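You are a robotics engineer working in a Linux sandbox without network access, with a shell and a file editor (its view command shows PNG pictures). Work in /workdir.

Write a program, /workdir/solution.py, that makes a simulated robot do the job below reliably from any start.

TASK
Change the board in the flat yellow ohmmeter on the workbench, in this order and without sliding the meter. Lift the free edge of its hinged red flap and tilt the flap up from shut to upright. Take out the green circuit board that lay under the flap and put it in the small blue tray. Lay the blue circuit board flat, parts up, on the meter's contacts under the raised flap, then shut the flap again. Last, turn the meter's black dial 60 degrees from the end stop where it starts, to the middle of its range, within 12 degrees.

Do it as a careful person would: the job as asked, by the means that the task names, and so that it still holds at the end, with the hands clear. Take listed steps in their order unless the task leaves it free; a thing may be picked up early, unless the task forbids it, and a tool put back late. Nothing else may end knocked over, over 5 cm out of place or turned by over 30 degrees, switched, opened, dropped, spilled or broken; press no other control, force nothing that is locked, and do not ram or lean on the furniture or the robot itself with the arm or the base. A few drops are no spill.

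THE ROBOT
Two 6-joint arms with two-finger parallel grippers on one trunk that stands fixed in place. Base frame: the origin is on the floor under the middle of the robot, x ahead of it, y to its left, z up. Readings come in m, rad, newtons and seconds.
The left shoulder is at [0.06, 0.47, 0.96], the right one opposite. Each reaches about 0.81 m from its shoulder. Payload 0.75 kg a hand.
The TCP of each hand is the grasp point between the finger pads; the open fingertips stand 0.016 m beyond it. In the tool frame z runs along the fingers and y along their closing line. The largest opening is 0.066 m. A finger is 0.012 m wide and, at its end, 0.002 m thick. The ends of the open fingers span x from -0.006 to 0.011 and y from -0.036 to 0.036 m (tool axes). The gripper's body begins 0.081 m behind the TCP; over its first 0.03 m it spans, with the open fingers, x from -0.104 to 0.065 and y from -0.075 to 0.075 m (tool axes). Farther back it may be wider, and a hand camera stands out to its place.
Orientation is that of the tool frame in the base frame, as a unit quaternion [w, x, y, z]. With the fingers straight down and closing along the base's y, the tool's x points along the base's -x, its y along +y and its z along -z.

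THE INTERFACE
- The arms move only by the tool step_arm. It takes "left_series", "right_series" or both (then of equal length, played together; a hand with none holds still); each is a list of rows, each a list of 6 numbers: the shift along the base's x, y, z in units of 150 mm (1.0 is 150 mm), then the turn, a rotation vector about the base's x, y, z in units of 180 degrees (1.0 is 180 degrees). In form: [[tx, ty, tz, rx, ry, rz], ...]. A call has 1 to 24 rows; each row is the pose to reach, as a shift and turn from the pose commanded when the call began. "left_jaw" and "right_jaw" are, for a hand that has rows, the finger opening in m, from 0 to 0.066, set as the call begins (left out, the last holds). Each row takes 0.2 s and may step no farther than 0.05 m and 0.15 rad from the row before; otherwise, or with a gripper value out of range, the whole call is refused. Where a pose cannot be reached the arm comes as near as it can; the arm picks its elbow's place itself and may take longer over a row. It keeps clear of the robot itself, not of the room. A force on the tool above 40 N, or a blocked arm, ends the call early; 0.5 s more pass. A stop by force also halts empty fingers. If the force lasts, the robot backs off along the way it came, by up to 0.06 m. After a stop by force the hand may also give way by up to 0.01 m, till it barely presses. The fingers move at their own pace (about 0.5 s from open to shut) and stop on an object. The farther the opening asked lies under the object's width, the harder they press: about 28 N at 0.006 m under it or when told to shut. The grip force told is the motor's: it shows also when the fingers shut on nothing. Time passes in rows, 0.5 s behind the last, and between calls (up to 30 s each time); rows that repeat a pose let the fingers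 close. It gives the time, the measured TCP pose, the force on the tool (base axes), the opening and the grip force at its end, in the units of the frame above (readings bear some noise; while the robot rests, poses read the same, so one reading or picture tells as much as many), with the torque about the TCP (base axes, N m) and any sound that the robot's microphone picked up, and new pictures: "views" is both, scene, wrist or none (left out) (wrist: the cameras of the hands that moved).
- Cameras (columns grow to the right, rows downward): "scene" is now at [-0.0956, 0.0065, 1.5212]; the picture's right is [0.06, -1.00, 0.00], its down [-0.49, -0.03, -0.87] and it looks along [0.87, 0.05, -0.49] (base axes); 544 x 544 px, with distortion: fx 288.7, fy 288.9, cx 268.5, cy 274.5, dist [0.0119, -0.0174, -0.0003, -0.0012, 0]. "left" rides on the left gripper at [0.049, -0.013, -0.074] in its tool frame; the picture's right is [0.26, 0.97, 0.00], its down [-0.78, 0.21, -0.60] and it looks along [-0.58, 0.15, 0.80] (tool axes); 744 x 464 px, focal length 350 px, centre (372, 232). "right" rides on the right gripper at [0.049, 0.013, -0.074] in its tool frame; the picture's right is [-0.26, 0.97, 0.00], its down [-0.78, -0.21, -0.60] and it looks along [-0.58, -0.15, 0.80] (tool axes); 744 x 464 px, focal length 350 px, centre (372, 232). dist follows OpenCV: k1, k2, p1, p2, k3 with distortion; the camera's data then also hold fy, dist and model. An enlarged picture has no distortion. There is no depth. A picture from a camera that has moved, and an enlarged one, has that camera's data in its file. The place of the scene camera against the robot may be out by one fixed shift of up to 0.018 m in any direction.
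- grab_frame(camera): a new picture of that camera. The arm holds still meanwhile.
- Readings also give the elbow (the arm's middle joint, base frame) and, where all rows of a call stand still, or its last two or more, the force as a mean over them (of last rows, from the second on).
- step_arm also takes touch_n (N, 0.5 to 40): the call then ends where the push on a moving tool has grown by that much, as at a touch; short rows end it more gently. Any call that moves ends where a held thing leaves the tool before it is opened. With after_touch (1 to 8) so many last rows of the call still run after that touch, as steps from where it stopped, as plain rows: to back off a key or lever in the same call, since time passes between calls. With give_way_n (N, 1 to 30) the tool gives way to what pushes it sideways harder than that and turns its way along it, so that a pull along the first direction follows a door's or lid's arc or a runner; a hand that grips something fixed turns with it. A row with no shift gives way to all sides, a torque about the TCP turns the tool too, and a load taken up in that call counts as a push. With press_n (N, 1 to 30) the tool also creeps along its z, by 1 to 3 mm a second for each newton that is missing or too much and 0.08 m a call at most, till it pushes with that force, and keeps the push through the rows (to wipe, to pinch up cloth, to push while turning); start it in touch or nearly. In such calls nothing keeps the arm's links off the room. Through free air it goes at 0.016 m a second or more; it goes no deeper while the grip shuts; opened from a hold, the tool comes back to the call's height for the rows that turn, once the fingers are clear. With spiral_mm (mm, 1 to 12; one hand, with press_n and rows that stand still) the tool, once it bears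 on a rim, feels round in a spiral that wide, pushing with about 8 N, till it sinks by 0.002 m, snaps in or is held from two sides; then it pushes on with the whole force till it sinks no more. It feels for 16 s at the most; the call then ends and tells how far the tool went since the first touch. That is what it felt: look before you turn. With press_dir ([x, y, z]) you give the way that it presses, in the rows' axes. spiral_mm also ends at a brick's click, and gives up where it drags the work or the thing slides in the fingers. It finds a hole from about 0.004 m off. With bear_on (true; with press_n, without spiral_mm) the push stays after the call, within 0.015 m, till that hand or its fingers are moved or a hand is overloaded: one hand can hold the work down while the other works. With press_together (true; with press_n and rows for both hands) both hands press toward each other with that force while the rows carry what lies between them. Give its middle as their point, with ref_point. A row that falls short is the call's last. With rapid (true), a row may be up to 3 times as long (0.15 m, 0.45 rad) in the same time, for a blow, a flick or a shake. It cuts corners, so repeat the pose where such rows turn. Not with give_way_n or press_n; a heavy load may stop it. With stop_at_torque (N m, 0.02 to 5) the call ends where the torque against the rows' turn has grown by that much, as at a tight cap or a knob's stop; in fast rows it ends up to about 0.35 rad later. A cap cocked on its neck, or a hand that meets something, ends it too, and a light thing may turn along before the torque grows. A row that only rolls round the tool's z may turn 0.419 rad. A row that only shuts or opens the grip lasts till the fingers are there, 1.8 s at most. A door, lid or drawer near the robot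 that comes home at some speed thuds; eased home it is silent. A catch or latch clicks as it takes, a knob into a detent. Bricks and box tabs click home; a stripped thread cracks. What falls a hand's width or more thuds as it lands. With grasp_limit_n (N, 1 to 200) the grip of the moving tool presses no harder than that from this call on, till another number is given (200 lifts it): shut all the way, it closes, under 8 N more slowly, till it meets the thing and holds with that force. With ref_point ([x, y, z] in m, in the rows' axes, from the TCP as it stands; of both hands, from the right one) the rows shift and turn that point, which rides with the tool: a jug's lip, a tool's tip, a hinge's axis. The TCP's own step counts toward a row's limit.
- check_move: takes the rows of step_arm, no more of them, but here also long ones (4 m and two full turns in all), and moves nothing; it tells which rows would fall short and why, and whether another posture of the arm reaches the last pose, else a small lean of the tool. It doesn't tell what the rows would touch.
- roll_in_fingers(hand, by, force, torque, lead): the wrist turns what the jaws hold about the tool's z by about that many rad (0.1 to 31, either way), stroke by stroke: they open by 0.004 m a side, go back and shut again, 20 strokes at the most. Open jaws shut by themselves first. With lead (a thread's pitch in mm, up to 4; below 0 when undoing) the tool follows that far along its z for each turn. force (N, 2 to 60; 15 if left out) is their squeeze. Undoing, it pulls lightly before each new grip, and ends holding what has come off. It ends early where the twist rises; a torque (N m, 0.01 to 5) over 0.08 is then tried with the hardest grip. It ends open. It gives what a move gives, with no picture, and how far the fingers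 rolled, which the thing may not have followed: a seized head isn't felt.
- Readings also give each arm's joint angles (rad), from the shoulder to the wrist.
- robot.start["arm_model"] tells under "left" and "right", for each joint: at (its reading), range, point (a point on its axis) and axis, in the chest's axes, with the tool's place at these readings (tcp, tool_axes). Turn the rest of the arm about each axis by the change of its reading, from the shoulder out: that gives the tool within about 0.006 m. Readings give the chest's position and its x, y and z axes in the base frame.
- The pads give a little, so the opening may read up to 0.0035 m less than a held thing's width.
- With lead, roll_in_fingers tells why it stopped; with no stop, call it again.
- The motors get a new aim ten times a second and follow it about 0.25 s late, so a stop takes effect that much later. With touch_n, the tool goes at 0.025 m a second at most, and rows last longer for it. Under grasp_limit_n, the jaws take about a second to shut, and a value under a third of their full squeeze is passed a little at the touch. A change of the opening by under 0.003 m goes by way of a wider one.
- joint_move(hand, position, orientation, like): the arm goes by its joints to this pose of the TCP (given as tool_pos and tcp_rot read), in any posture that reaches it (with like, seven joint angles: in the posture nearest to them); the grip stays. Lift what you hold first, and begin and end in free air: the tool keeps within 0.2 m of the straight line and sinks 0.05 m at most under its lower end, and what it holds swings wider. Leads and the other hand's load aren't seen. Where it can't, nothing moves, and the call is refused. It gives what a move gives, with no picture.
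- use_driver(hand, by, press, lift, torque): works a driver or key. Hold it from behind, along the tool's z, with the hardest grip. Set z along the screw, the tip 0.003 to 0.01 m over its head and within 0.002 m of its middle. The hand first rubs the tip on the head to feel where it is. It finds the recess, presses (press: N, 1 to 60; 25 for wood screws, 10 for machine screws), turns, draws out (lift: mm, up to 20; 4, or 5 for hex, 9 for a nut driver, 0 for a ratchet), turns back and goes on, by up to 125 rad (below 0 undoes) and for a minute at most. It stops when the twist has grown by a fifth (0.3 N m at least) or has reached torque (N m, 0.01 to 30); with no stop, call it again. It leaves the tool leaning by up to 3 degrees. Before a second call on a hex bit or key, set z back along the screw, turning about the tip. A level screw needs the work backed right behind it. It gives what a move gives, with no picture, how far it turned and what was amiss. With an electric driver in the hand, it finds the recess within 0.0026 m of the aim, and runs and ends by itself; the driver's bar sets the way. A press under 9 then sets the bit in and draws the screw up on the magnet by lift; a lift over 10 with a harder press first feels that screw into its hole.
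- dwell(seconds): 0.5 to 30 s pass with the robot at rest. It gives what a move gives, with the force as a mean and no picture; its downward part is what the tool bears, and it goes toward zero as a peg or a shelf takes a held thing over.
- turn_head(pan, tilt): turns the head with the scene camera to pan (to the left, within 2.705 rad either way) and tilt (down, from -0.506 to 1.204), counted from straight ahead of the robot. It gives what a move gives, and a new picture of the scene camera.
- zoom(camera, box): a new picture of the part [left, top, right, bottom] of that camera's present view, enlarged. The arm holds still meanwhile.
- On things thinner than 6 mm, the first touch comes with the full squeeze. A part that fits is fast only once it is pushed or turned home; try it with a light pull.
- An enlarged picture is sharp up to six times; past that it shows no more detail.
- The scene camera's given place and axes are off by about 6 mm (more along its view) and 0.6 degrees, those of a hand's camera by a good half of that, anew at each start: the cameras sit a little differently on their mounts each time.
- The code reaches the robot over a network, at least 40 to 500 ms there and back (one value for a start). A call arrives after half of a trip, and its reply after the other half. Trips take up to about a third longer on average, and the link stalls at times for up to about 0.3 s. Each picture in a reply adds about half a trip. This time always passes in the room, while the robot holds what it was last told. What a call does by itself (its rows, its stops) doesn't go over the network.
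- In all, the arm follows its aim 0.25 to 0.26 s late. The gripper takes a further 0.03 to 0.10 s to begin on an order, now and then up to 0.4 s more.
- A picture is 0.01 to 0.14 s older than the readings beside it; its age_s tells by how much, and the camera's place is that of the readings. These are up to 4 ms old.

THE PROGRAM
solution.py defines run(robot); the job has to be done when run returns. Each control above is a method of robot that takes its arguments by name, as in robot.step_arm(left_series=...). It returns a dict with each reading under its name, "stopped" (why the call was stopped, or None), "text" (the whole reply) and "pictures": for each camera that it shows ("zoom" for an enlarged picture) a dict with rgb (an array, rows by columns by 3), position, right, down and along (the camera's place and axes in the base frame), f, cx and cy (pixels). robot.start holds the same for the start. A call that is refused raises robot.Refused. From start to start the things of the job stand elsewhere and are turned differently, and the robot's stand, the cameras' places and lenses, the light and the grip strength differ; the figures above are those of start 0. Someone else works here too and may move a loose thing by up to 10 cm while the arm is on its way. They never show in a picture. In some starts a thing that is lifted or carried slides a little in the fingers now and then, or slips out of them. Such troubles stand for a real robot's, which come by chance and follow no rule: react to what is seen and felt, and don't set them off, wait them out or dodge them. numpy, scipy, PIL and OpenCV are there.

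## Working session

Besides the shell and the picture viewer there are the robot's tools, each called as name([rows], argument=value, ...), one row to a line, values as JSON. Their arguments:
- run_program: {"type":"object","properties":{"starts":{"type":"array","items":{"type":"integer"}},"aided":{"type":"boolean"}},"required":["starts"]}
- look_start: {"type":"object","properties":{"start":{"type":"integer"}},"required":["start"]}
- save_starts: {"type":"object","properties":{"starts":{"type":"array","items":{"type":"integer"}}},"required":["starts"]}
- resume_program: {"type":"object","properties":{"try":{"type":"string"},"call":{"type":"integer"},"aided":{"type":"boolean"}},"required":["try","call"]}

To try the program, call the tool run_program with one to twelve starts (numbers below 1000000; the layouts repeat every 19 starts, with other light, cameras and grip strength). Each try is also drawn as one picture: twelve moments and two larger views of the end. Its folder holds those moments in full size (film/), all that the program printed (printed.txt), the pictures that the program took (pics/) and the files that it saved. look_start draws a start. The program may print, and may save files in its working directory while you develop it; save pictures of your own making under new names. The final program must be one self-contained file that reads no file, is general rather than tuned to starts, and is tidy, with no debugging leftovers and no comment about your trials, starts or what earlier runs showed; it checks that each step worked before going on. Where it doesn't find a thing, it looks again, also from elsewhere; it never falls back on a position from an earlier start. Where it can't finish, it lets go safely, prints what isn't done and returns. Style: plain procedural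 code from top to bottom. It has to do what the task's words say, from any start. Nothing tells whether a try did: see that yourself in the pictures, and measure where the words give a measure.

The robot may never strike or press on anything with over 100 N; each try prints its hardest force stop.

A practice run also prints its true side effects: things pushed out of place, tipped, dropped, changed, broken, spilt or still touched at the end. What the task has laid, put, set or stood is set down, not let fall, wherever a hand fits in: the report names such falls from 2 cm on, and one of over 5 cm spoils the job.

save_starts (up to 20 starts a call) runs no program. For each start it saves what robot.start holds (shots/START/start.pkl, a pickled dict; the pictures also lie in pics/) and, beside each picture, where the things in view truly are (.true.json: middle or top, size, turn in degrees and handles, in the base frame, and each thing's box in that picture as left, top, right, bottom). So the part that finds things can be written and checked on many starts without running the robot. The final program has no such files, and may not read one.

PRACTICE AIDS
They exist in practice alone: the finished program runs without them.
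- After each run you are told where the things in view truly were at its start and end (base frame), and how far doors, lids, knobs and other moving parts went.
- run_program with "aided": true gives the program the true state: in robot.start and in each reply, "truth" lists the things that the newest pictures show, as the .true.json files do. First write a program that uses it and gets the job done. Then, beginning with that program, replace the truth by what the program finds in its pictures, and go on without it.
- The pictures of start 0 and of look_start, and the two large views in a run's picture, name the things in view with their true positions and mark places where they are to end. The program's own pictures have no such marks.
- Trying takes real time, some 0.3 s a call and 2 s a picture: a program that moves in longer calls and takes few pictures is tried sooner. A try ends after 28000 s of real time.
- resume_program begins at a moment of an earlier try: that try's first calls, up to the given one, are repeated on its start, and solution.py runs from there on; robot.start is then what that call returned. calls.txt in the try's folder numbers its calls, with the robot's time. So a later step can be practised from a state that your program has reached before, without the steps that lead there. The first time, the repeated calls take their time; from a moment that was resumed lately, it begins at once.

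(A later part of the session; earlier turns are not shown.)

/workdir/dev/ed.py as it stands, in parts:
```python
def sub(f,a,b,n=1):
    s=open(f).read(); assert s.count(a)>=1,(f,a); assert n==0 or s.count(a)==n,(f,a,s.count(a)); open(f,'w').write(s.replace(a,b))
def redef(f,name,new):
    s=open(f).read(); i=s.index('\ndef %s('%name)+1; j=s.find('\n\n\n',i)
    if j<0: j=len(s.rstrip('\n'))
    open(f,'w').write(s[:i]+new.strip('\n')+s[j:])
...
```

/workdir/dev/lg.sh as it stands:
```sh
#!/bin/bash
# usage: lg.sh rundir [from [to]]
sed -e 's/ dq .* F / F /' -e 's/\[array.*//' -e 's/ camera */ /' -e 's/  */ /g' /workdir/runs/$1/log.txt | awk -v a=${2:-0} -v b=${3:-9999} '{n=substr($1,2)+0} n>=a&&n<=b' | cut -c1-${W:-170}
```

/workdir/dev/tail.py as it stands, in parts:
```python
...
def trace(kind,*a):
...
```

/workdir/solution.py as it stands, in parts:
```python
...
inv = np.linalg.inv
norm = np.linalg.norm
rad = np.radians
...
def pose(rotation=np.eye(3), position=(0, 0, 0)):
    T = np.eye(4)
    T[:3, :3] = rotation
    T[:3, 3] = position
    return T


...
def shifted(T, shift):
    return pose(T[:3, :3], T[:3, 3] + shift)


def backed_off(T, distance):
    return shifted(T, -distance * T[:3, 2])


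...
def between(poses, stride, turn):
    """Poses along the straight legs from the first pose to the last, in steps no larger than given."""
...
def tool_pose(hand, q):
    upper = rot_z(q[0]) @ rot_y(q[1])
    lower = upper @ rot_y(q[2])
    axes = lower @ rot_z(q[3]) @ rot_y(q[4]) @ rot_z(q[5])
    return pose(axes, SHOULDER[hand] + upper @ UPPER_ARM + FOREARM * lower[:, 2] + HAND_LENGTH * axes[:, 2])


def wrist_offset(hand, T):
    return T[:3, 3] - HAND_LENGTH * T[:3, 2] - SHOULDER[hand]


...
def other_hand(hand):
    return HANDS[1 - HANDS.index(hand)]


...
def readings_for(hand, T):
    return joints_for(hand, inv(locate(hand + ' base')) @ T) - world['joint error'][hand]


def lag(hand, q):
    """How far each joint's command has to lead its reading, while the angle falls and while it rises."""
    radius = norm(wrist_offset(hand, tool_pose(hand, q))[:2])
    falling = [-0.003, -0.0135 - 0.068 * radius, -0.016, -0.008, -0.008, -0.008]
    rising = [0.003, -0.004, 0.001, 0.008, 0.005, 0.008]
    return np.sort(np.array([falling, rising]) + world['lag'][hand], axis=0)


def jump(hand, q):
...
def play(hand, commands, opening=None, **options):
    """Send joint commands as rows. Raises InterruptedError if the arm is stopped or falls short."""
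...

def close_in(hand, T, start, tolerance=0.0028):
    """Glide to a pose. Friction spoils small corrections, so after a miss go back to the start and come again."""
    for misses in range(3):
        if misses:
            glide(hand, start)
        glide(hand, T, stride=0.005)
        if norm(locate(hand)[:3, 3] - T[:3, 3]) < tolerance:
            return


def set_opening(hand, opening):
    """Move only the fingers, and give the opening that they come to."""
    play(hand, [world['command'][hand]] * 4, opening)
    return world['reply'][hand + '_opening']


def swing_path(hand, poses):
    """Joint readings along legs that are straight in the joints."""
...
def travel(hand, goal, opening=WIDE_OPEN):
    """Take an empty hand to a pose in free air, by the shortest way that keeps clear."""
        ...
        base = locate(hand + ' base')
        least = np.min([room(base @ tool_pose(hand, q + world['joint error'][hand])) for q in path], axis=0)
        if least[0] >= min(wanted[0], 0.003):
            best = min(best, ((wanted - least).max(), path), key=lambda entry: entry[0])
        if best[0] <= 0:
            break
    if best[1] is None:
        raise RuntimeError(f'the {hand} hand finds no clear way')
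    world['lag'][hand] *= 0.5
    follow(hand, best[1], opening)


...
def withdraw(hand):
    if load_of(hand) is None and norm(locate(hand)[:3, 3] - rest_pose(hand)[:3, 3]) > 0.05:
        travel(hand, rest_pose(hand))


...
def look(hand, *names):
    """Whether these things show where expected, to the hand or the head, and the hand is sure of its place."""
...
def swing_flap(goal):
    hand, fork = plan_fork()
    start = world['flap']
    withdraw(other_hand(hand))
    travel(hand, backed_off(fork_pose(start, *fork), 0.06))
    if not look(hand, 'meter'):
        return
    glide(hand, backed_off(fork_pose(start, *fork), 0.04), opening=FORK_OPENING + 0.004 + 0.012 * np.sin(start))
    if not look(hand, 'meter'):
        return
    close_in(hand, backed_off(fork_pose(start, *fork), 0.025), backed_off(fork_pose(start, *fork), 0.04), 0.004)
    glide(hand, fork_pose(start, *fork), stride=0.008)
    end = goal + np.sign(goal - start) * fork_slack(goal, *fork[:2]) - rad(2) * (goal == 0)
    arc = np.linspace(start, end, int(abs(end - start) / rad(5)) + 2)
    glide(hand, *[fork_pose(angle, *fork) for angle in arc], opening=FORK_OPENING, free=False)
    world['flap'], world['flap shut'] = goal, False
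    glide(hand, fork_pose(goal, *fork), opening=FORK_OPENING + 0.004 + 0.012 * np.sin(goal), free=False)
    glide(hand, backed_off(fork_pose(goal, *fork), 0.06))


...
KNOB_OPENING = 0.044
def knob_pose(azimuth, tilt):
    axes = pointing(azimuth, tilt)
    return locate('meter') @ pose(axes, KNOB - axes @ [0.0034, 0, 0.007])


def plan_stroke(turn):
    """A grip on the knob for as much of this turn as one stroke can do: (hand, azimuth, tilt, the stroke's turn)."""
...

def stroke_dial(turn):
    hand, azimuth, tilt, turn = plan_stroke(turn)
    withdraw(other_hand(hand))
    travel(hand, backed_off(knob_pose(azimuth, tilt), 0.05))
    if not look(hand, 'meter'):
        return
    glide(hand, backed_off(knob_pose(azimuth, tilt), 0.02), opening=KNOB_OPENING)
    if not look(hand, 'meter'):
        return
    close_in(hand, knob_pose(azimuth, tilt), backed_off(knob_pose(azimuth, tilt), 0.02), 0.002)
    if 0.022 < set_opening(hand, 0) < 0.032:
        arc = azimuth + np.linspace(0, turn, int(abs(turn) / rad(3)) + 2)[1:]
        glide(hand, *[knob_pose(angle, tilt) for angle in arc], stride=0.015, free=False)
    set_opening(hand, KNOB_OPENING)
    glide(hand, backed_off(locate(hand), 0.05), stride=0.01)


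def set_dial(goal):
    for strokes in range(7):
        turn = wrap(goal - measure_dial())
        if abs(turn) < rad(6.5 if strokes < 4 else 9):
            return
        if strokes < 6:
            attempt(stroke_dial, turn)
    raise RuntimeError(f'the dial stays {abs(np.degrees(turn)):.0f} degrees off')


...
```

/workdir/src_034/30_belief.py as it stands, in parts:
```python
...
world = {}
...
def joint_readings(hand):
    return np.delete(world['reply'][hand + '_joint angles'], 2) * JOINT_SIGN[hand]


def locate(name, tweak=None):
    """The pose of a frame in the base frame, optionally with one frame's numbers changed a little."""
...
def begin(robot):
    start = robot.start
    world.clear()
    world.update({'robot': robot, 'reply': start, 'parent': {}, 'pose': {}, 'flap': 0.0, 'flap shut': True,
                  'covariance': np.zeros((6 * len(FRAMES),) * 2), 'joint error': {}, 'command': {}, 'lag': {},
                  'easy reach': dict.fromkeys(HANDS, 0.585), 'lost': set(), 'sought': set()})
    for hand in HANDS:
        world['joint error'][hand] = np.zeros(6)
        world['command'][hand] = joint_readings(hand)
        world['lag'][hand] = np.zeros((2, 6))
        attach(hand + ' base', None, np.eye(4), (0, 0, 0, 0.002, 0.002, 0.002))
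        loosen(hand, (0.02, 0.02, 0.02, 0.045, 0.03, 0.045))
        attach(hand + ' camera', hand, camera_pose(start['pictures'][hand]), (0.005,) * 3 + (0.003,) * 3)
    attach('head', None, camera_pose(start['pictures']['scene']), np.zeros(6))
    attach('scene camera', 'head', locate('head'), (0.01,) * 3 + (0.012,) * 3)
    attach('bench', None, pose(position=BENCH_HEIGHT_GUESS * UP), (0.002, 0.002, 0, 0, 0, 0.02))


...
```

```bash
cd /workdir; cp -r src src_040; cat > /tmp/e.py <<'EOF'
exec(open('dev/ed.py').read())
redef(M,'lag','''
def lag(hand, q):
    """How far each joint's command has to lead its reading, while the angle falls and while it rises."""
    radius = norm(wrist_offset(hand, tool_pose(hand, q))[:2])
    falling = [-0.0027, -0.0135 - 0.0715 * radius, -0.016, -0.003, -0.0035, -0.003]
    rising = [0.0027, -0.006, -0.0005, 0.003, 0.0025, 0.003]
    return np.array([falling, rising])
''')
redef(M,'follow','''
def follow(hand, path, opening=None):
    """Lead an arm through joint readings, allowing for the friction of its joints."""
    q = joint_readings(hand)
    lead = world['command'][hand] - q
    commands = []
    for target in path:
        falling, rising = lag(hand, target)
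        lead = np.clip(lead + (rising - falling) * (target - q) / 0.002, falling, rising)
        commands.append(target + lead)
        q = target
    play(hand, commands + commands[-1:], opening)
    trace('move', hand, q)
''')
redef(M,'glide','''
def glide(hand, *poses, stride=0.012, opening=None):
    """Move the tool along straight legs through these true poses, one stride in each row."""
    path = between([locate(hand), *poses], stride, 4 * stride)
    follow(hand, [readings_for(hand, T) for T in path], opening)
''')
redef(M,'close_in','''
def close_in(hand, T, start, tolerance=0.0028):
    """Glide to a pose, and give the distance by which it is missed in the end.

    Friction spoils small corrections, so after a miss go back to the start and come again, aiming off.
    """
    aim = T
    for misses in range(3):
        if misses:
            glide(hand, start)
        glide(hand, aim, stride=0.005)
        miss = locate(hand)[:3, 3] - T[:3, 3]
        if norm(miss) < tolerance:
            break
        aim = shifted(aim, -0.7 * np.clip(miss, -0.004, 0.004))
    return norm(miss)
''')
sub(M,"    world['lag'][hand] *= 0.5\n","")
sub(B," 'lag': {},\n","\n")
sub(B,"        world['lag'][hand] = np.zeros((2, 6))\n","")
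sub(F,", free=False","",0); sub(D,", free=False","",0)
redef(X,'stroke_dial','''
def stroke_dial(turn):
    """Grip the knob and turn it. Jaws that shut off its middle would slide the meter, so then leave it be."""
    hand, azimuth, tilt, turn = plan_stroke(turn)
    withdraw(other_hand(hand))
    travel(hand, backed_off(knob_pose(azimuth, tilt), 0.05))
    if not look(hand, 'meter'):
        return
    glide(hand, backed_off(knob_pose(azimuth, tilt), 0.02), opening=KNOB_OPENING)
    if not look(hand, 'meter'):
        return
    grip = knob_pose(azimuth, tilt)
    if close_in(hand, grip, backed_off(grip, 0.02), 0.002) < 0.0035 and 0.022 < set_opening(hand, 0) < 0.032:
        seat = pose(position=(inv(grip) @ locate(hand))[:3, 3] * [1, 0, 1])
        arc = azimuth + np.linspace(0, turn, int(abs(turn) / rad(3)) + 2)[1:]
        glide(hand, *[knob_pose(angle, tilt) @ seat for angle in arc], stride=0.015)
    set_opening(hand, KNOB_OPENING)
    glide(hand, backed_off(locate(hand), 0.05), stride=0.01)
''')
sub(X,"for strokes in range(7):","for strokes in range(9):")
sub(X,"if strokes < 6:","if strokes < 8:")
sub(X,"6.5 if strokes < 4 else 9","6.5 if strokes < 5 else 9")
EOF
python3 /tmp/e.py; python3 dev/final.py; sed -n 104,113p src/30_belief.py; python3 dev/build.py dev/tail.py dev/full.py; tail -3 solution.py
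```

```text
unused top-level: [] dups: []
glide undefined {'opening', 'stride'}
1780 lines; longest 120 ; odd blanks 0

def begin(robot):
    start = robot.start
    world.clear()
    world.update({'robot': robot, 'reply': start, 'parent': {}, 'pose': {}, 'flap': 0.0, 'flap shut': True,
                  'covariance': np.zeros((6 * len(FRAMES),) * 2), 'joint error': {}, 'command': {},
                  'easy reach': dict.fromkeys(HANDS, 0.585), 'lost': set(), 'sought': set()})
    for hand in HANDS:
        world['joint error'][hand] = np.zeros(6)
        world['command'][hand] = joint_readings(hand)

body=run
def run(robot): devrun(robot,body)
```

run_program(starts=[298,299,300,301,302,303,304,305,306,307,308,309])

```text
start 298: the program ran to its end; ended at 320 s after 124 calls; force stops 0; side effects: none; picture: runs/041_start298/film.png
truly, at the start (base frame, m): ohmmeter clamp middle [0.631, -0.16, 0.871], turned to -0.0 degrees (shut 0.0, open 100.0); circuit board middle [0.639, -0.16, 0.84], turned 90.0 degrees; parts tray middle [0.615, 0.114, 0.812], turned 173.0 degrees; circuit board middle [0.635, -0.271, 0.806], turned 1.0 degrees; ohmmeter range dial middle [0.617, -0.065, 0.846], turned to -0.0 degrees (shut 0.0, open 120.0); battery middle [0.621, -0.33, 0.807], turned 180.0 degrees; ohmmeter middle [0.639, -0.11, 0.833], turned -90.0 degrees
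truly, at the end (base frame, m): ohmmeter clamp middle [0.631, -0.16, 0.871], turned to -0.0 degrees (shut 0.0, open 100.0); circuit board middle [0.616, 0.109, 0.81], turned 173.0 degrees; parts tray middle [0.614, 0.111, 0.812], turned 173.0 degrees; circuit board middle [0.639, -0.161, 0.84], turned 90.0 degrees; ohmmeter range dial middle [0.618, -0.065, 0.846], turned to 60.5 degrees (shut 0.0, open 120.0); hand brush middle [0.615, -0.68, 0.839], turned 93.0 degrees
truly, parts that move: ohmmeter clamp turns from 0 (shut) to 100 (open) degrees: -0 at the start, -0 to 93.3 on the way, -0 at the end; ohmmeter range dial turns from 0 (shut) to 120 (open) degrees: -0 at the start, -0 to 60.5 on the way, 60.5 at the end; pillar drill chuck guard turns from 0 (shut) to 120 (open) degrees: 0 at the start, 0 to 0 on the way, 0 at the end; pillar drill chuck turns from 0 (shut) to 360 (open) degrees: 0 at the start, 0 to 0 on the way, 0 at the end; pillar drill quill slides from 0 (shut) to 60 (open) mm: -0 at the start, -0 to -0 on the way, -0 at the end; pillar drill feed lever turns from 0 (shut) to 90 (open) degrees: -0 at the start, -0 to -0 on the way, -0 at the end; soldering station temperature dial turns from 0 (shut) to 180 (open) degrees: 0 at the start, 0 to 0 on the way, 0 at the end; workshop bench third drawer slides from 0 (shut) to 330 (open) mm: 0 at the start, 0 to 0 on the way, 0 at the end
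The board is changed and the dial is set.
calls 124 cpu 42

start 299: the program ran to its end; ended at 239 s after 112 calls; force stops 0; side effects: none; picture: runs/041_start299/film.png
truly, at the start (base frame, m): ohmmeter clamp middle [0.6, -0.129, 0.871], turned to -0.0 degrees (shut 0.0, open 100.0); circuit board middle [0.608, -0.129, 0.84], turned 90.0 degrees; parts tray middle [0.596, 0.098, 0.812], turned 93.0 degrees; circuit board middle [0.652, -0.236, 0.806], turned 0.0 degrees; ohmmeter range dial middle [0.586, -0.034, 0.846], turned to -0.0 degrees (shut 0.0, open 120.0); battery middle [0.59, -0.299, 0.807], turned 180.0 degrees; ohmmeter middle [0.608, -0.079, 0.833], turned -90.0 degrees
truly, at the end (base frame, m): ohmmeter clamp middle [0.6, -0.13, 0.871], turned to -0.0 degrees (shut 0.0, open 100.0); circuit board middle [0.595, 0.101, 0.81], turned 94.0 degrees; parts tray middle [0.596, 0.098, 0.812], turned 93.0 degrees; circuit board middle [0.607, -0.129, 0.84], turned 88.0 degrees; ohmmeter contacts top [0.608, -0.13, 0.834], turned -90.0 degrees; ohmmeter range dial middle [0.586, -0.035, 0.846], turned to 60.0 degrees (shut 0.0, open 120.0)
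truly, parts that move: ohmmeter clamp turns from 0 (shut) to 100 (open) degrees: -0 at the start, -0 to 93.6 on the way, -0 at the end; ohmmeter range dial turns from 0 (shut) to 120 (open) degrees: -0 at the start, -0 to 60 on the way, 60 at the end; pillar drill chuck guard turns from 0 (shut) to 120 (open) degrees: 0 at the start, 0 to 0 on the way, 0 at the end; pillar drill chuck turns from 0 (shut) to 360 (open) degrees: 0 at the start, 0 to 0 on the way, 0 at the end; pillar drill quill slides from 0 (shut) to 60 (open) mm: -0 at the start, -0 to -0 on the way, -0 at the end; disc sander switch turns from 0 (shut) to 50 (open) degrees: -0 at the start, -0 to -0 on the way, -0 at the end; workshop bench second drawer slides from 0 (shut) to 330 (open) mm: 0 at the start, 0 to 0 on the way, 0 at the end; pillar drill feed lever turns from 0 (shut) to 90 (open) degrees: -0 at the start, -0 to -0 on the way, -0 at the end
The board is changed and the dial is set.
calls 112 cpu 42

start 300: the program ran to its end; ended at 310 s after 126 calls; force stops 0; side effects: none; picture: runs/041_start300/film.png
truly, at the start (base frame, m): ohmmeter clamp middle [0.6, -0.185, 0.871], turned to -0.0 degrees (shut 0.0, open 100.0); circuit board middle [0.608, -0.185, 0.84], turned 90.0 degrees; parts tray middle [0.677, 0.149, 0.812], turned -174.0 degrees; circuit board middle [0.725, -0.268, 0.806], turned -86.0 degrees; ohmmeter range dial middle [0.586, -0.09, 0.846], turned to -0.0 degrees (shut 0.0, open 120.0); battery middle [0.59, -0.354, 0.807], turned -180.0 degrees; ohmmeter middle [0.608, -0.135, 0.833], turned -90.0 degrees
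truly, at the end (base frame, m): ohmmeter clamp middle [0.601, -0.188, 0.871], turned to -0.0 degrees (shut 0.0, open 100.0); circuit board middle [0.674, 0.144, 0.81], turned -174.0 degrees; parts tray middle [0.676, 0.147, 0.812], turned -173.0 degrees; circuit board middle [0.606, -0.186, 0.84], turned -97.0 degrees; ohmmeter range dial middle [0.588, -0.093, 0.846], turned to 59.5 degrees (shut 0.0, open 120.0)
truly, parts that move: ohmmeter clamp turns from 0 (shut) to 100 (open) degrees: -0 at the start, -0 to 98.2 on the way, -0 at the end; ohmmeter range dial turns from 0 (shut) to 120 (open) degrees: -0 at the start, -0 to 59.5 on the way, 59.5 at the end; pillar drill chuck guard turns from 0 (shut) to 120 (open) degrees: 0 at the start, 0 to 0 on the way, 0 at the end; pillar drill chuck turns from 0 (shut) to 360 (open) degrees: 0 at the start, 0 to 0 on the way, 0 at the end; pillar drill quill slides from 0 (shut) to 60 (open) mm: -0 at the start, -0 to -0 on the way, -0 at the end; pillar drill feed lever turns from 0 (shut) to 90 (open) degrees: -0 at the start, -0 to -0 on the way, -0 at the end; soldering station temperature dial turns from 0 (shut) to 180 (open) degrees: 0 at the start, 0 to 0 on the way, 0 at the end; workshop bench third drawer slides from 0 (shut) to 330 (open) mm: 0 at the start, 0 to 0 on the way, 0 at the end
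The board is changed and the dial is set.
calls 126 cpu 67

start 301: the program ran to its end; ended at 305 s after 124 calls; force stops 0; side effects: none; picture: runs/041_start301/film.png
truly, at the start (base frame, m): ohmmeter clamp middle [0.6, -0.143, 0.871], turned to -0.0 degrees (shut 0.0, open 100.0); circuit board middle [0.608, -0.143, 0.84], turned 90.0 degrees; parts tray middle [0.615, 0.086, 0.812], turned 20.0 degrees; circuit board middle [0.68, -0.289, 0.806], turned 170.0 degrees; ohmmeter range dial middle [0.586, -0.048, 0.846], turned to -0.0 degrees (shut 0.0, open 120.0); ohmmeter middle [0.608, -0.093, 0.833], turned -90.0 degrees; battery middle [0.59, -0.313, 0.807], turned 180.0 degrees
truly, at the end (base frame, m): ohmmeter clamp middle [0.6, -0.143, 0.871], turned to -0.0 degrees (shut 0.0, open 100.0); circuit board middle [0.615, 0.081, 0.81], turned 110.0 degrees; parts tray middle [0.615, 0.086, 0.812], turned 20.0 degrees; circuit board middle [0.607, -0.143, 0.84], turned -89.0 degrees; ohmmeter contacts top [0.608, -0.143, 0.834], turned -90.0 degrees; ohmmeter range dial middle [0.586, -0.048, 0.846], turned to 59.6 degrees (shut 0.0, open 120.0)
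truly, parts that move: ohmmeter clamp turns from 0 (shut) to 100 (open) degrees: -0 at the start, -0 to 93 on the way, -0 at the end; ohmmeter range dial turns from 0 (shut) to 120 (open) degrees: -0 at the start, -0 to 59.6 on the way, 59.6 at the end; pillar drill chuck guard turns from 0 (shut) to 120 (open) degrees: 0 at the start, 0 to 0 on the way, 0 at the end; pillar drill chuck turns from 0 (shut) to 360 (open) degrees: 0 at the start, 0 to 0 on the way, 0 at the end; pillar drill quill slides from 0 (shut) to 60 (open) mm: -0 at the start, -0 to -0 on the way, -0 at the end; disc sander switch turns from 0 (shut) to 50 (open) degrees: -0 at the start, -0 to -0 on the way, -0 at the end; workshop bench second drawer slides from 0 (shut) to 330 (open) mm: 0 at the start, 0 to 0 on the way, 0 at the end; pillar drill feed lever turns from 0 (shut) to 90 (open) degrees: -0 at the start, -0 to -0 on the way, -0 at the end
The board is changed and the dial is set.
calls 124 cpu 88

start 302: the program ran to its end; ended at 288 s after 114 calls; force stops 0; side effects: none; picture: runs/041_start302/film.png
truly, at the start (base frame, m): ohmmeter clamp middle [0.6, -0.112, 0.871], turned to -0.0 degrees (shut 0.0, open 100.0); circuit board middle [0.608, -0.112, 0.84], turned 90.0 degrees; parts tray middle [0.659, 0.113, 0.812], turned -90.0 degrees; circuit board middle [0.691, -0.209, 0.806], turned 13.0 degrees; ohmmeter range dial middle [0.586, -0.017, 0.846], turned to -0.0 degrees (shut 0.0, open 120.0); battery middle [0.59, -0.281, 0.807], turned 180.0 degrees; ohmmeter middle [0.608, -0.062, 0.833], turned -90.0 degrees
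truly, at the end (base frame, m): ohmmeter clamp middle [0.6, -0.112, 0.871], turned to -0.0 degrees (shut 0.0, open 100.0); circuit board middle [0.664, 0.111, 0.81], turned -180.0 degrees; parts tray middle [0.66, 0.109, 0.812], turned -90.0 degrees; circuit board middle [0.606, -0.114, 0.84], turned 91.0 degrees; ohmmeter contacts top [0.608, -0.112, 0.834], turned -90.0 degrees; ohmmeter range dial middle [0.586, -0.017, 0.846], turned to 59.3 degrees (shut 0.0, open 120.0)
truly, parts that move: ohmmeter clamp turns from 0 (shut) to 100 (open) degrees: -0 at the start, -0 to 94.3 on the way, -0 at the end; ohmmeter range dial turns from 0 (shut) to 120 (open) degrees: -0 at the start, -0 to 59.3 on the way, 59.3 at the end; pillar drill chuck guard turns from 0 (shut) to 120 (open) degrees: 0 at the start, 0 to 0 on the way, 0 at the end; pillar drill chuck turns from 0 (shut) to 360 (open) degrees: 0 at the start, 0 to 0 on the way, 0 at the end; pillar drill quill slides from 0 (shut) to 60 (open) mm: -0 at the start, -0 to -0 on the way, -0 at the end; disc sander switch turns from 0 (shut) to 50 (open) degrees: -0 at the start, -0 to -0 on the way, -0 at the end; workshop bench second drawer slides from 0 (shut) to 330 (open) mm: 0 at the start, 0 to 0 on the way, 0 at the end; pillar drill feed lever turns from 0 (shut) to 90 (open) degrees: -0 at the start, -0 to -0 on the way, -0 at the end
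The board is changed and the dial is set.
calls 114 cpu 60

start 303: the program ran to its end; ended at 284 s after 134 calls; force stops 0; side effects: none; picture: runs/041_start303/film.png
truly, at the start (base frame, m): ohmmeter clamp middle [0.66, -0.16, 0.871], turned to -0.0 degrees (shut 0.0, open 100.0); circuit board middle [0.668, -0.16, 0.84], turned 90.0 degrees; parts tray middle [0.685, 0.185, 0.812], turned 25.0 degrees; circuit board middle [0.642, -0.261, 0.806], turned 103.0 degrees; ohmmeter range dial middle [0.646, -0.065, 0.846], turned to -0.0 degrees (shut 0.0, open 120.0); ohmmeter middle [0.668, -0.11, 0.833], turned -90.0 degrees
truly, at the end (base frame, m): ohmmeter clamp middle [0.661, -0.161, 0.871], turned to -0.0 degrees (shut 0.0, open 100.0); circuit board middle [0.685, 0.181, 0.81], turned 114.0 degrees; parts tray middle [0.683, 0.183, 0.812], turned 25.0 degrees; circuit board middle [0.667, -0.163, 0.84], turned 90.0 degrees; ohmmeter range dial middle [0.647, -0.066, 0.846], turned to 60.3 degrees (shut 0.0, open 120.0); hand brush middle [0.615, -0.68, 0.839], turned 93.0 degrees
truly, parts that move: ohmmeter clamp turns from 0 (shut) to 100 (open) degrees: -0 at the start, -0 to 93.3 on the way, -0 at the end; ohmmeter range dial turns from 0 (shut) to 120 (open) degrees: -0 at the start, -0 to 60.3 on the way, 60.3 at the end; pillar drill chuck guard turns from 0 (shut) to 120 (open) degrees: 0 at the start, 0 to 0 on the way, 0 at the end; pillar drill chuck turns from 0 (shut) to 360 (open) degrees: 0 at the start, 0 to 0 on the way, 0 at the end; pillar drill quill slides from 0 (shut) to 60 (open) mm: -0 at the start, -0 to -0 on the way, -0 at the end; pillar drill feed lever turns from 0 (shut) to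 90 (open) degrees: -0 at the start, -0 to -0 on the way, -0 at the end; soldering station temperature dial turns from 0 (shut) to 180 (open) degrees: 0 at the start, 0 to 0 on the way, 0 at the end; workshop bench third drawer slides from 0 (shut) to 330 (open) mm: 0 at the start, 0 to 0 on the way, 0 at the end
The board is changed and the dial is set.
calls 134 cpu 42

start 304: the program ran to its end; ended at 268 s after 111 calls; force stops 0; side effects: none; picture: runs/041_start304/film.png
truly, at the start (base frame, m): ohmmeter clamp middle [0.6, -0.088, 0.871], turned to -0.0 degrees (shut 0.0, open 100.0); circuit board middle [0.608, -0.088, 0.84], turned 90.0 degrees; parts tray middle [0.661, 0.14, 0.812], turned -165.0 degrees; circuit board middle [0.69, -0.218, 0.806], turned 134.0 degrees; ohmmeter range dial middle [0.586, 0.007, 0.846], turned to -0.0 degrees (shut 0.0, open 120.0); battery middle [0.59, -0.258, 0.807], turned -180.0 degrees; ohmmeter middle [0.608, -0.038, 0.833], turned -90.0 degrees
truly, at the end (base frame, m): ohmmeter clamp middle [0.6, -0.088, 0.871], turned to -0.0 degrees (shut 0.0, open 100.0); circuit board middle [0.66, 0.133, 0.81], turned 105.0 degrees; parts tray middle [0.661, 0.14, 0.812], turned -165.0 degrees; circuit board middle [0.607, -0.089, 0.84], turned 91.0 degrees; ohmmeter contacts top [0.608, -0.088, 0.834], turned -90.0 degrees; ohmmeter range dial middle [0.586, 0.007, 0.846], turned to 60.1 degrees (shut 0.0, open 120.0); hand brush middle [0.615, -0.58, 0.839], turned 93.0 degrees
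truly, parts that move: ohmmeter clamp turns from 0 (shut) to 100 (open) degrees: -0 at the start, -0 to 93.9 on the way, -0 at the end; ohmmeter range dial turns from 0 (shut) to 120 (open) degrees: -0 at the start, -0 to 60.1 on the way, 60.1 at the end; pillar drill chuck guard turns from 0 (shut) to 120 (open) degrees: 0 at the start, 0 to 0 on the way, 0 at the end; pillar drill chuck turns from 0 (shut) to 360 (open) degrees: 0 at the start, 0 to 0 on the way, 0 at the end; pillar drill quill slides from 0 (shut) to 60 (open) mm: -0 at the start, -0 to -0 on the way, -0 at the end; pillar drill feed lever turns from 0 (shut) to 90 (open) degrees: -0 at the start, -0 to -0 on the way, -0 at the end; soldering station temperature dial turns from 0 (shut) to 180 (open) degrees: 0 at the start, 0 to 0 on the way, 0 at the end; workshop bench third drawer slides from 0 (shut) to 330 (open) mm: 0 at the start, 0 to 0 on the way, 0 at the end
The board is changed and the dial is set.
calls 111 cpu 42

start 305: the program ran to its end; ended at 260 s after 114 calls; force stops 0; side effects: none; picture: runs/041_start305/film.png
truly, at the start (base frame, m): ohmmeter clamp middle [0.402, 0.518, 0.871], turned to -0.0 degrees (shut 0.0, open 100.0); circuit board middle [0.407, 0.523, 0.84], turned 135.0 degrees; parts tray middle [0.183, 0.733, 0.812], turned 48.0 degrees; circuit board middle [0.579, 0.518, 0.806], turned -72.0 degrees; ohmmeter contacts top [0.407, 0.523, 0.834], turned -45.0 degrees; ohmmeter range dial middle [0.325, 0.575, 0.846], turned to -0.0 degrees (shut 0.0, open 120.0); ohmmeter middle [0.372, 0.559, 0.833], turned -45.0 degrees; battery middle [0.515, 0.39, 0.807], turned -135.0 degrees
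truly, at the end (base frame, m): ohmmeter clamp middle [0.402, 0.518, 0.871], turned to -0.0 degrees (shut 0.0, open 100.0); circuit board middle [0.177, 0.734, 0.81], turned -131.0 degrees; parts tray middle [0.183, 0.733, 0.812], turned 48.0 degrees; circuit board middle [0.407, 0.524, 0.84], turned -42.0 degrees; ohmmeter contacts top [0.407, 0.524, 0.834], turned -46.0 degrees; ohmmeter range dial middle [0.325, 0.577, 0.846], turned to 59.3 degrees (shut 0.0, open 120.0); ohmmeter middle [0.373, 0.56, 0.833], turned -46.0 degrees; battery middle [0.515, 0.39, 0.807], turned -135.0 degrees
truly, parts that move: ohmmeter clamp turns from 0 (shut) to 100 (open) degrees: -0 at the start, -0 to 91.2 on the way, -0 at the end; ohmmeter range dial turns from 0 (shut) to 120 (open) degrees: -0 at the start, -0 to 59.3 on the way, 59.3 at the end; pillar drill chuck guard turns from 0 (shut) to 120 (open) degrees: 0 at the start, 0 to 0 on the way, 0 at the end; pillar drill chuck turns from 0 (shut) to 360 (open) degrees: 0 at the start, 0 to 0 on the way, 0 at the end; pillar drill quill slides from 0 (shut) to 60 (open) mm: -0 at the start, -0 to -0 on the way, -0 at the end; pillar drill feed lever turns from 0 (shut) to 90 (open) degrees: -0 at the start, -0 to -0 on the way, -0 at the end; workshop bench third drawer slides from 0 (shut) to 330 (open) mm: 0 at the start, 0 to 0 on the way, 0 at the end; soldering station temperature dial turns from 0 (shut) to 180 (open) degrees: 0 at the start, 0 to 0 on the way, 0 at the end
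The board is changed and the dial is set.
calls 114 cpu 85

start 306: the program ran to its end; ended at 260 s after 107 calls; force stops 0; side effects: none; picture: runs/041_start306/film.png
truly, at the start (base frame, m): ohmmeter clamp middle [0.6, -0.063, 0.871], turned to -0.0 degrees (shut 0.0, open 100.0); circuit board middle [0.608, -0.063, 0.84], turned 90.0 degrees; parts tray middle [0.664, 0.188, 0.812], turned -152.0 degrees; circuit board middle [0.696, -0.166, 0.806], turned -24.0 degrees; ohmmeter contacts top [0.608, -0.063, 0.834], turned -90.0 degrees; ohmmeter range dial middle [0.586, 0.032, 0.846], turned to -0.0 degrees (shut 0.0, open 120.0); hand brush middle [0.615, -0.68, 0.839], turned 93.0 degrees; ohmmeter middle [0.608, -0.013, 0.833], turned -90.0 degrees
truly, at the end (base frame, m): ohmmeter clamp middle [0.6, -0.063, 0.871], turned to -0.0 degrees (shut 0.0, open 100.0); circuit board middle [0.667, 0.181, 0.81], turned 118.0 degrees; parts tray middle [0.664, 0.188, 0.812], turned -152.0 degrees; circuit board middle [0.606, -0.064, 0.84], turned -86.0 degrees; ohmmeter contacts top [0.608, -0.063, 0.834], turned -90.0 degrees; ohmmeter range dial middle [0.585, 0.032, 0.846], turned to 60.2 degrees (shut 0.0, open 120.0)
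truly, parts that move: ohmmeter clamp turns from 0 (shut) to 100 (open) degrees: -0 at the start, -0 to 91.8 on the way, -0 at the end; ohmmeter range dial turns from 0 (shut) to 120 (open) degrees: -0 at the start, -0 to 60.2 on the way, 60.2 at the end; pillar drill chuck guard turns from 0 (shut) to 120 (open) degrees: 0 at the start, 0 to 0 on the way, 0 at the end; pillar drill chuck turns from 0 (shut) to 360 (open) degrees: 0 at the start, 0 to 0 on the way, 0 at the end; pillar drill quill slides from 0 (shut) to 60 (open) mm: -0 at the start, -0 to -0 on the way, -0 at the end; pillar drill feed lever turns from 0 (shut) to 90 (open) degrees: -0 at the start, -0 to -0 on the way, -0 at the end; disc sander switch turns from 0 (shut) to 50 (open) degrees: -0 at the start, -0 to -0 on the way, -0 at the end; pillar drill switch turns from 0 (shut) to 50 (open) degrees: -0 at the start, -0 to -0 on the way, -0 at the end
The board is changed and the dial is set.
calls 107 cpu 40

start 307: the program ran to its end; ended at 374 s after 145 calls; force stops 0; side effects: bench tray was pushed out of place; picture: runs/041_start307/film.png
truly, at the start (base frame, m): ohmmeter clamp middle [0.6, -0.135, 0.871], turned to -0.0 degrees (shut 0.0, open 100.0); circuit board middle [0.608, -0.135, 0.84], turned 90.0 degrees; parts tray middle [0.624, 0.131, 0.812], turned 136.0 degrees; circuit board middle [0.725, -0.237, 0.806], turned 168.0 degrees; ohmmeter range dial middle [0.586, -0.04, 0.846], turned to -0.0 degrees (shut 0.0, open 120.0); battery middle [0.59, -0.305, 0.807], turned 180.0 degrees; ohmmeter middle [0.608, -0.085, 0.833], turned -90.0 degrees
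truly, at the end (base frame, m): ohmmeter clamp middle [0.6, -0.135, 0.871], turned to -0.0 degrees (shut 0.0, open 100.0); circuit board middle [0.629, 0.188, 0.81], turned 161.0 degrees; parts tray middle [0.62, 0.191, 0.812], turned 151.0 degrees; circuit board middle [0.606, -0.136, 0.84], turned -90.0 degrees; ohmmeter contacts top [0.608, -0.135, 0.834], turned -90.0 degrees; ohmmeter range dial middle [0.586, -0.04, 0.846], turned to 60.7 degrees (shut 0.0, open 120.0)
truly, parts that move: ohmmeter clamp turns from 0 (shut) to 100 (open) degrees: -0 at the start, -0 to 91.7 on the way, -0 at the end; ohmmeter range dial turns from 0 (shut) to 120 (open) degrees: -0 at the start, -0 to 60.7 on the way, 60.7 at the end; pillar drill chuck guard turns from 0 (shut) to 120 (open) degrees: 0 at the start, 0 to 0 on the way, 0 at the end; pillar drill chuck turns from 0 (shut) to 360 (open) degrees: 0 at the start, 0 to 0 on the way, 0 at the end; pillar drill quill slides from 0 (shut) to 60 (open) mm: -0 at the start, -0 to -0 on the way, -0 at the end; disc sander switch turns from 0 (shut) to 50 (open) degrees: -0 at the start, -0 to -0 on the way, -0 at the end; workshop bench second drawer slides from 0 (shut) to 330 (open) mm: 0 at the start, 0 to 0 on the way, 0 at the end; pillar drill feed lever turns from 0 (shut) to 90 (open) degrees: -0 at the start, -0 to -0 on the way, -0 at the end
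The board is changed and the dial is set.
calls 145 cpu 133

start 308: the program ran to its end; ended at 272 s after 116 calls; force stops 1, the hardest at 40 N; side effects: none; picture: runs/041_start308/film.png
truly, at the start (base frame, m): ohmmeter clamp middle [0.6, -0.04, 0.871], turned to -0.0 degrees (shut 0.0, open 100.0); circuit board middle [0.608, -0.04, 0.84], turned 90.0 degrees; parts tray middle [0.686, 0.218, 0.812], turned 162.0 degrees; circuit board middle [0.7, -0.15, 0.806], turned 83.0 degrees; ohmmeter contacts top [0.608, -0.04, 0.834], turned -90.0 degrees; ohmmeter range dial middle [0.586, 0.055, 0.846], turned to -0.0 degrees (shut 0.0, open 120.0); battery middle [0.59, -0.21, 0.807], turned 180.0 degrees; ohmmeter middle [0.608, 0.01, 0.833], turned -90.0 degrees
truly, at the end (base frame, m): ohmmeter clamp middle [0.6, -0.04, 0.871], turned to -0.0 degrees (shut 0.0, open 100.0); circuit board middle [0.684, 0.224, 0.81], turned 79.0 degrees; parts tray middle [0.686, 0.218, 0.812], turned 162.0 degrees; circuit board middle [0.607, -0.04, 0.84], turned 90.0 degrees; ohmmeter contacts top [0.608, -0.04, 0.834], turned -90.0 degrees; ohmmeter range dial middle [0.586, 0.055, 0.846], turned to 58.5 degrees (shut 0.0, open 120.0); hand brush middle [0.615, -0.53, 0.839], turned 93.0 degrees
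truly, parts that move: ohmmeter clamp turns from 0 (shut) to 100 (open) degrees: -0 at the start, -0 to 93.6 on the way, -0 at the end; ohmmeter range dial turns from 0 (shut) to 120 (open) degrees: -0 at the start, -0 to 58.5 on the way, 58.5 at the end; pillar drill chuck guard turns from 0 (shut) to 120 (open) degrees: 0 at the start, 0 to 0 on the way, 0 at the end; pillar drill chuck turns from 0 (shut) to 360 (open) degrees: 0 at the start, 0 to 0 on the way, 0 at the end; pillar drill quill slides from 0 (shut) to 60 (open) mm: -0 at the start, -0 to -0 on the way, -0 at the end; pillar drill feed lever turns from 0 (shut) to 90 (open) degrees: -0 at the start, -0 to -0 on the way, -0 at the end; soldering station temperature dial turns from 0 (shut) to 180 (open) degrees: 0 at the start, 0 to 0 on the way, 0 at the end; workshop bench third drawer slides from 0 (shut) to 330 (open) mm: 0 at the start, 0 to 0 on the way, 0 at the end
STOP 42 stopped in row 2 (left hand): the force on the tool passed its limit at 40 N (the readings are from after the stop); the commanded pose is now the measured one
The board is changed and the dial is set.
calls 116 cpu 86

start 309: the program ran to its end; ended at 251 s after 115 calls; force stops 0; side effects: none; picture: runs/041_start309/film.png
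truly, at the start (base frame, m): ohmmeter clamp middle [0.6, -0.074, 0.871], turned to -0.0 degrees (shut 0.0, open 100.0); circuit board middle [0.608, -0.074, 0.84], turned 90.0 degrees; parts tray middle [0.646, 0.19, 0.812], turned -76.0 degrees; circuit board middle [0.698, -0.229, 0.806], turned 12.0 degrees; ohmmeter contacts top [0.608, -0.074, 0.834], turned -90.0 degrees; ohmmeter range dial middle [0.586, 0.021, 0.846], turned to -0.0 degrees (shut 0.0, open 120.0); battery middle [0.59, -0.244, 0.807], turned 180.0 degrees; ohmmeter middle [0.608, -0.024, 0.833], turned -90.0 degrees
truly, at the end (base frame, m): ohmmeter clamp middle [0.6, -0.074, 0.871], turned to -0.0 degrees (shut 0.0, open 100.0); circuit board middle [0.651, 0.189, 0.81], turned -166.0 degrees; parts tray middle [0.646, 0.19, 0.812], turned -76.0 degrees; circuit board middle [0.609, -0.073, 0.84], turned 90.0 degrees; ohmmeter contacts top [0.608, -0.074, 0.834], turned -90.0 degrees; ohmmeter range dial middle [0.587, 0.021, 0.846], turned to 58.3 degrees (shut 0.0, open 120.0); hand brush middle [0.615, -0.68, 0.839], turned 93.0 degrees
truly, parts that move: ohmmeter clamp turns from 0 (shut) to 100 (open) degrees: -0 at the start, -0 to 94 on the way, -0 at the end; ohmmeter range dial turns from 0 (shut) to 120 (open) degrees: -0 at the start, -0 to 58.3 on the way, 58.3 at the end; pillar drill chuck guard turns from 0 (shut) to 120 (open) degrees: 0 at the start, 0 to 0 on the way, 0 at the end; pillar drill chuck turns from 0 (shut) to 360 (open) degrees: 0 at the start, 0 to 0 on the way, 0 at the end; pillar drill quill slides from 0 (shut) to 60 (open) mm: -0 at the start, -0 to -0 on the way, -0 at the end; pillar drill feed lever turns from 0 (shut) to 90 (open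) degrees: -0 at the start, -0 to -0 on the way, -0 at the end; workshop bench third drawer slides from 0 (shut) to 330 (open) mm: 0 at the start, 0 to 0 on the way, 0 at the end; soldering station temperature dial turns from 0 (shut) to 180 (open) degrees: 0 at the start, 0 to 0 on the way, 0 at the end
The board is changed and the dial is set.
calls 115 cpu 48
```

```bash
cd /workdir; W=150 dev/lg.sh 041_start307 28 100
```

```text
[28] move right at [ 643.3 -192.4 959. ] miss [-0.2 0.9 0.8] F [25.9, 5.3, -4.2] open 0.0402
[29] sight meter scene share 0.85 surprise 0.3 [-0.9 0.8 -0.4 -0. -0.1 -0.1]
[29] flap share 0.83 angle 92.5 edge 11.1
[29] meter@bench [611 -79 796] y0 t0 tray@bench [620 136 797] y137 t0 green@meter [ 612 -129 830] y-89 t0 blue@bench [ 730 -230 796] y-11 t0
[29] SNAP step1
[29] state green meter
[31] move right at [ 601.1 -181. 890.6] miss [-0.5 1.4 1.1] F [-18.6, -7.5, 1.9] open 0.066
[32] sight right right share 0.72 surprise 0.2 [-0. 0.8 0.3 -0. 0. -0. ]
[32] sight meter right share 0.84 surprise 0.8 [ 5.7 -0.4 2.3 -0.4 -0.1 -0.2]
[32] sight green right share 0.75 surprise 1.5 [-5.2 -8.2 -0.9 0.3 1.2 0.1]
[32] doubt right ('green',) 1.0954737361334816
[33] move right at [ 618.1 -165.2 864.6] miss [ 0.6 -0.3 1.5] F [-21.3, -8.2, 2.1] open 0.0222
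[34] sight meter right share 0.79 surprise 1.5 [ 2. 0.3 1.7 -0.5 -0.4 -1.4]
[34] sight green right share 0.84 surprise 1.1 [ 3.9 -3.7 -5.3 0.5 -0.5 0.3]
[34] doubt right ('green',) 0.7692413207189586
[35] move right at [ 622. -158.5 853.1] miss [-0.5 -0.3 0.6] F [-19.5, -9.2, 3.7] open 0.0222
[37] move right at [ 622.5 -158.8 864.6] miss [-0.5 -0.8 0. ] F [-2.6, -0.3, -8.8] open 0.0068
[37] state green right
[38] sight meter right share 0.72 surprise 1.8 [ 5.3 -2.7 -2.4 1. 0.7 1.3]
[38] sight green right share 0.60 surprise 0.8 [-6.4 -6. -3.9 -0.3 0.2 1.7]
[39] move right at [603.6 10.6 867.5] miss [-2. -1.3 -4.4] F [-9.7, -10.5, 4.2] open 0.0068
[40] sight meter right share 0.82 surprise 1.4 [-3.3 -9.4 2.5 0.7 -1.5 0.6]
[40] sight green right share 0.65 surprise 0.9 [-12.7 -16.5 -21.8 0.1 0.9 -0.1]
[41] move left at [588.7 103.3 898.7] miss [-0.7 -1.2 -0.5] F [-19.3, 10.1, 1.9] open 0.0661
[42] sight meter right share 0.82 surprise 3.5 [ 3.3 -3.7 -1.2 0.8 -0.2 1.3]
[42] sight green right share 0.73 surprise 0.6 [ 2.4 6.4 -5. -0.9 0.1 -0.5]
[43] sight left left share 0.80 surprise 0.4 [ 0.9 0.5 1.5 0. -0. 0. ]
[43] sight meter left share 0.50 surprise 0.3 [ 1.2 -2.3 1.3 1.3 0.8 -1. ]
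[43] sight green left share 0.73 surprise 0.9 [12.7 9.5 -8.2 -0.6 0.2 -2.3]
[43] doubt left ('green',) 1.0174850844693832
[44] move left at [592.3 81.3 873.2] miss [ 0.1 -0.1 -1.1] F [-21.3, 12.5, 3.2] open 0.0661
[45] sight left left share 0.87 surprise 0.4 [ 1.2 -0.3 1.3 -0. -0. 0. ]
[45] sight meter left share 0.46 surprise 1.6 [-0.7 8. 0.1 0.5 1.1 0.2]
[45] sight green left share 0.65 surprise 1.5 [ 3.2 0.8 1.4 -1.3 0. -0.1]
[45] doubt left ('green',) 0.7127846151499629
[46] move left at [594.7 63.8 856. ] miss [ 0.6 0.2 -0.4] F [-22.0, 12.7, 2.6] open 0.0661
[49] move right at [568.7 -17.7 903.9] miss [-0.6 0.7 -0.1] F [21.7, 17.5, -3.1] open 0.0214
[49] state green left
[50] sight meter left share 0.44 surprise 1.1 [-4. 6.1 -0.1 0.2 0.3 0.1]
[50] sight green left share 0.68 surprise 0.4 [ -0.9 -3.4 -17.4 0.8 -0.2 0.1]
[51] move right at [ 274.9 -526.8 1119.6] miss [-2.6 -0. 3. ] F [10.4, -1.4, 8.2] open 0.0659
[52] move left at [601.3 147.6 857.8] miss [ 0. -2.1 3.3] F [2.3, 0.0, 6.5] open 0.0445
[53] sight meter left share 0.00 surprise 1.1 [-9.8 0.1 7. 3. -1.4 4.3]
[53] sight green left share 0.43 surprise 2.8 [89.4 30.5 -1.2 0.5 -1.4 1.7]
[53] sight green left share 0.87 surprise 2.3 [ 90.4 -22.6 25.6 -0.3 -0.7 -3.8]
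[53] state green left
[54] sight meter left share 0.00 surprise 2.7 [-18.7 9. 11.4 0.4 -4.1 7.5]
[54] sight green left share 0.59 surprise 1.4 [-36.6 -25.6 3.5 -1.4 0.1 -0.6]
[55] move left at [603.1 150.5 877.5] miss [-0.5 1.1 -0.9] F [-16.2, 7.0, 1.5] open 0.0445
[56] sight meter left share 0.50 surprise 2.2 [ 2.6 2.3 3.7 2.1 -2.5 2.7]
[56] sight green left share 0.50 surprise 1.1 [-15.7 -34.8 0.9 -0.5 0.1 0.6]
[56] sight green left share 0.66 surprise 2.8 [ 35.4 -60.8 -157.7 -1.3 -2.2 3.2]
[56] state green left
[57] sight meter left share 0.45 surprise 1.6 [-5. 2.1 1.2 1.7 -2.7 4.2]
[57] sight green left share 0.61 surprise 1.2 [ -9.6 2.8 -49.8 0.1 -1.4 -0. ]
[58] move left at [604. 149.2 868.6] miss [-0.8 0. 0. ] F [-0.7, 0.5, 4.7] open 0.0445
[59] sight meter left share 0.00 surprise 1.6 [ -2.4 -10.9 -4.1 2.9 -1.2 3.7]
[59] sight green left share 0.63 surprise 1.0 [ 9.4 1.7 43.7 -0.1 1. -0. ]
[60] sight meter left share 0.00 surprise 1.6 [ -2.5 -10.9 -4.1 2.9 -1.2 3.7]
[60] sight tray left share 0.08 surprise 2.4 [-13.9 6.2 -3. -0.7 -8.1 3.5]
[61] sight tray scene share 0.16 surprise 2.7 [ 0.2 -0.5 3. 8. 0.6 -0.1]
[61] doubt left ('tray',) 6.210669676466069
[67] sight tray scene share 0.13 surprise 3.2 [ 0.1 -0.5 5.2 9.5 0. -0.1]
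[68] move left at [600.6 315.7 866.7] miss [-0.1 0.1 -0. ] F [15.9, -4.0, -7.9] open 0.0445
[69] sight tray scene share 0.82 surprise 1.9 [-6.7 4.6 -1.8 0.1 0.2 1.6]
[69] state green left
[70] sight meter left share 0.00 surprise 0.9 [ 6.2 -1.8 -13. -6.6 -0.8 -3. ]
[70] sight green left share 0.62 surprise 0.3 [-0.6 0.7 -5.2 -0.4 -0. 0. ]
[71] move left at [599.9 200.7 869.6] miss [ 0.8 -0.1 1.7] F [-12.9, 10.2, 3.1] open 0.0445
[72] sight meter left share 0.00 surprise 0.4 [-5.5 0.7 7.7 3.3 0.2 2. ]
[72] sight green left share 0.67 surprise 0.2 [-1.6 3.7 -2.7 -0.2 0.1 -0.2]
[73] sight meter left share 0.00 surprise 1.3 [ 12. -14.6 -9.3 3. 1.9 -0.5]
[73] sight tray left share 0.85 surprise 2.0 [15.1 -4. 3.7 -5. -5.9 -2.7]
[73] doubt left ('tray',) 0.8572352683312966
[74] move left at [603.6 203.7 832. ] miss [ 0.2 1.5 -0.3] F [0.4, -2.2, 4.9] open 0.0445
[75] move left at [603.3 202.8 826.9] miss [-0.1 0.7 1.7] F [-7.7, 5.5, 7.3] open 0.0443
[77] move left at [573.9 213.3 864. ] miss [ 0. -0.1 0.1] F [13.7, -7.4, -8.7] open 0.0563
[78] sight meter left share 0.00 surprise 1.1 [-6. -0.3 -2. -1.1 -2. 3. ]
[78] sight tray left share 0.92 surprise 1.3 [-3.2 -4.9 -2.1 -0.5 0.8 0.9]
[78] sight green left share 0.67 surprise 1.8 [-8. 2. 39.2 5.5 -0.3 0.8]
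[78] doubt left ('tray', 'green') 0.7736025617703951
[78] meter@bench [610 -80 797] y0 t0 tray@bench [615 196 797] y151 t0 green@tray [626 192 801] y-18 t0 blue@bench [ 729 -230 797] y-11 t0
[78] SNAP step2
[78] state blue bench
[79] move left at [ 284. 480.3 1117.4] miss [-0.5 0.3 0.9] F [8.7, -2.0, 4.9] open 0.0659
[80] move right at [ 712.1 -229.3 848.9] miss [-0.2 0.1 -1.2] F [-20.4, -9.7, 4.8] open 0.0659
[81] sight right right share 0.58 surprise 0.2 [ 0.1 0.4 0.1 -0. -0. 0.1]
[81] sight meter right share 0.00 surprise 0.0 [0. 0. 0. 0. 0. 0.]
[81] sight blue right share 0.75 surprise 1.0 [-0.7 9. -3.9 0.7 0.6 -0.7]
[81] doubt right ('blue',) 0.9456680335355167
[82] move right at [ 740.2 -225.6 826.9] miss [ 0.1 -0.8 -0.5] F [-30.1, -12.0, 3.4] open 0.0225
[83] sight meter right share 0.00 surprise 0.0 [0. 0. 0. 0. 0. 0.]
[83] sight blue right share 0.72 surprise 0.7 [-2.5 2.9 -3.8 0.4 -0.3 -0.6]
[83] doubt right ('blue',) 0.7415864760499175
[84] move right at [ 751.5 -223.3 816.6] miss [-0.3 0. -1.1] F [-32.4, -12.3, 5.0] open 0.0225
[86] move right at [ 749.9 -223. 822.3] miss [-2.6 -0.3 -7. ] F [11.1, 5.0, -9.0] open 0.0065
[86] state blue right
[87] sight meter right share 0.00 surprise 0.0 [0. 0. 0. 0. 0. 0.]
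[87] sight blue right share 0.73 surprise 0.8 [ 4.6 7.3 -45.8 0.9 0.7 0.4]
[89] move right at [ 599.1 -108.5 870.3] miss [-0.2 -0.1 -1. ] F [-27.7, -9.1, 1.4] open 0.0065
[90] sight meter right share 0.84 surprise 1.1 [ 7.1 -6. -8.6 1.1 1.4 1.4]
[90] sight blue right share 0.86 surprise 1.5 [ 9.8 -13.7 -58. -0.8 1.4 -0.6]
[91] sight meter right share 0.84 surprise 1.7 [ 0. -0.3 -1.3 -0.2 0.1 -0.7]
[91] doubt right ('meter',) 0.585060544810517
[92] move right at [ 599.2 -108.7 856.3] miss [-0.2 -0.5 -2.1] F [-2.3, -0.9, 4.4] open 0.0065
[93] move right at [ 599.7 -108.3 851.6] miss [ 0.3 -0.1 0.1] F [-0.5, 0.6, 5.9] open 0.0065
[95] move right at [ 599.1 -143.2 886.4] miss [ 0.9 -0.7 0.7] F [28.4, 9.5, -5.2] open 0.0218
[96] sight meter right share 0.73 surprise 0.8 [ 0.4 -2. 2.2 0.2 -0.4 -0.7]
[96] sight blue right share 0.74 surprise 0.8 [-5.6 0.3 -7.5 -2.3 -0.1 0.1]
[96] doubt right ('meter', 'blue') 0.7000724870084969
[96] state blue meter
[98] move right at [ 570.9 -105.5 894.7] miss [-0.9 0.3 -0.1] F [-19.4, -15.3, 0.6] open 0.0657
[99] sight right right share 0.89 surprise 0.1 [-0.1 0.3 -0. -0. -0. 0. ]
[99] sight meter right share 0.87 surprise 1.0 [-4.5 -3.1 -6.5 2.2 -3.1 1.7]
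[99] sight blue right share 0.84 surprise 1.7 [12.1 2.4 3.3 1.2 -0.8 -0.5]
[99] doubt right ('blue',) 0.9002754573625875
[100] move right at [ 591.8 -102.8 865.6] miss [-0.4 0.7 0.4] F [-19.7, -15.7, 1.2] open 0.0223
```

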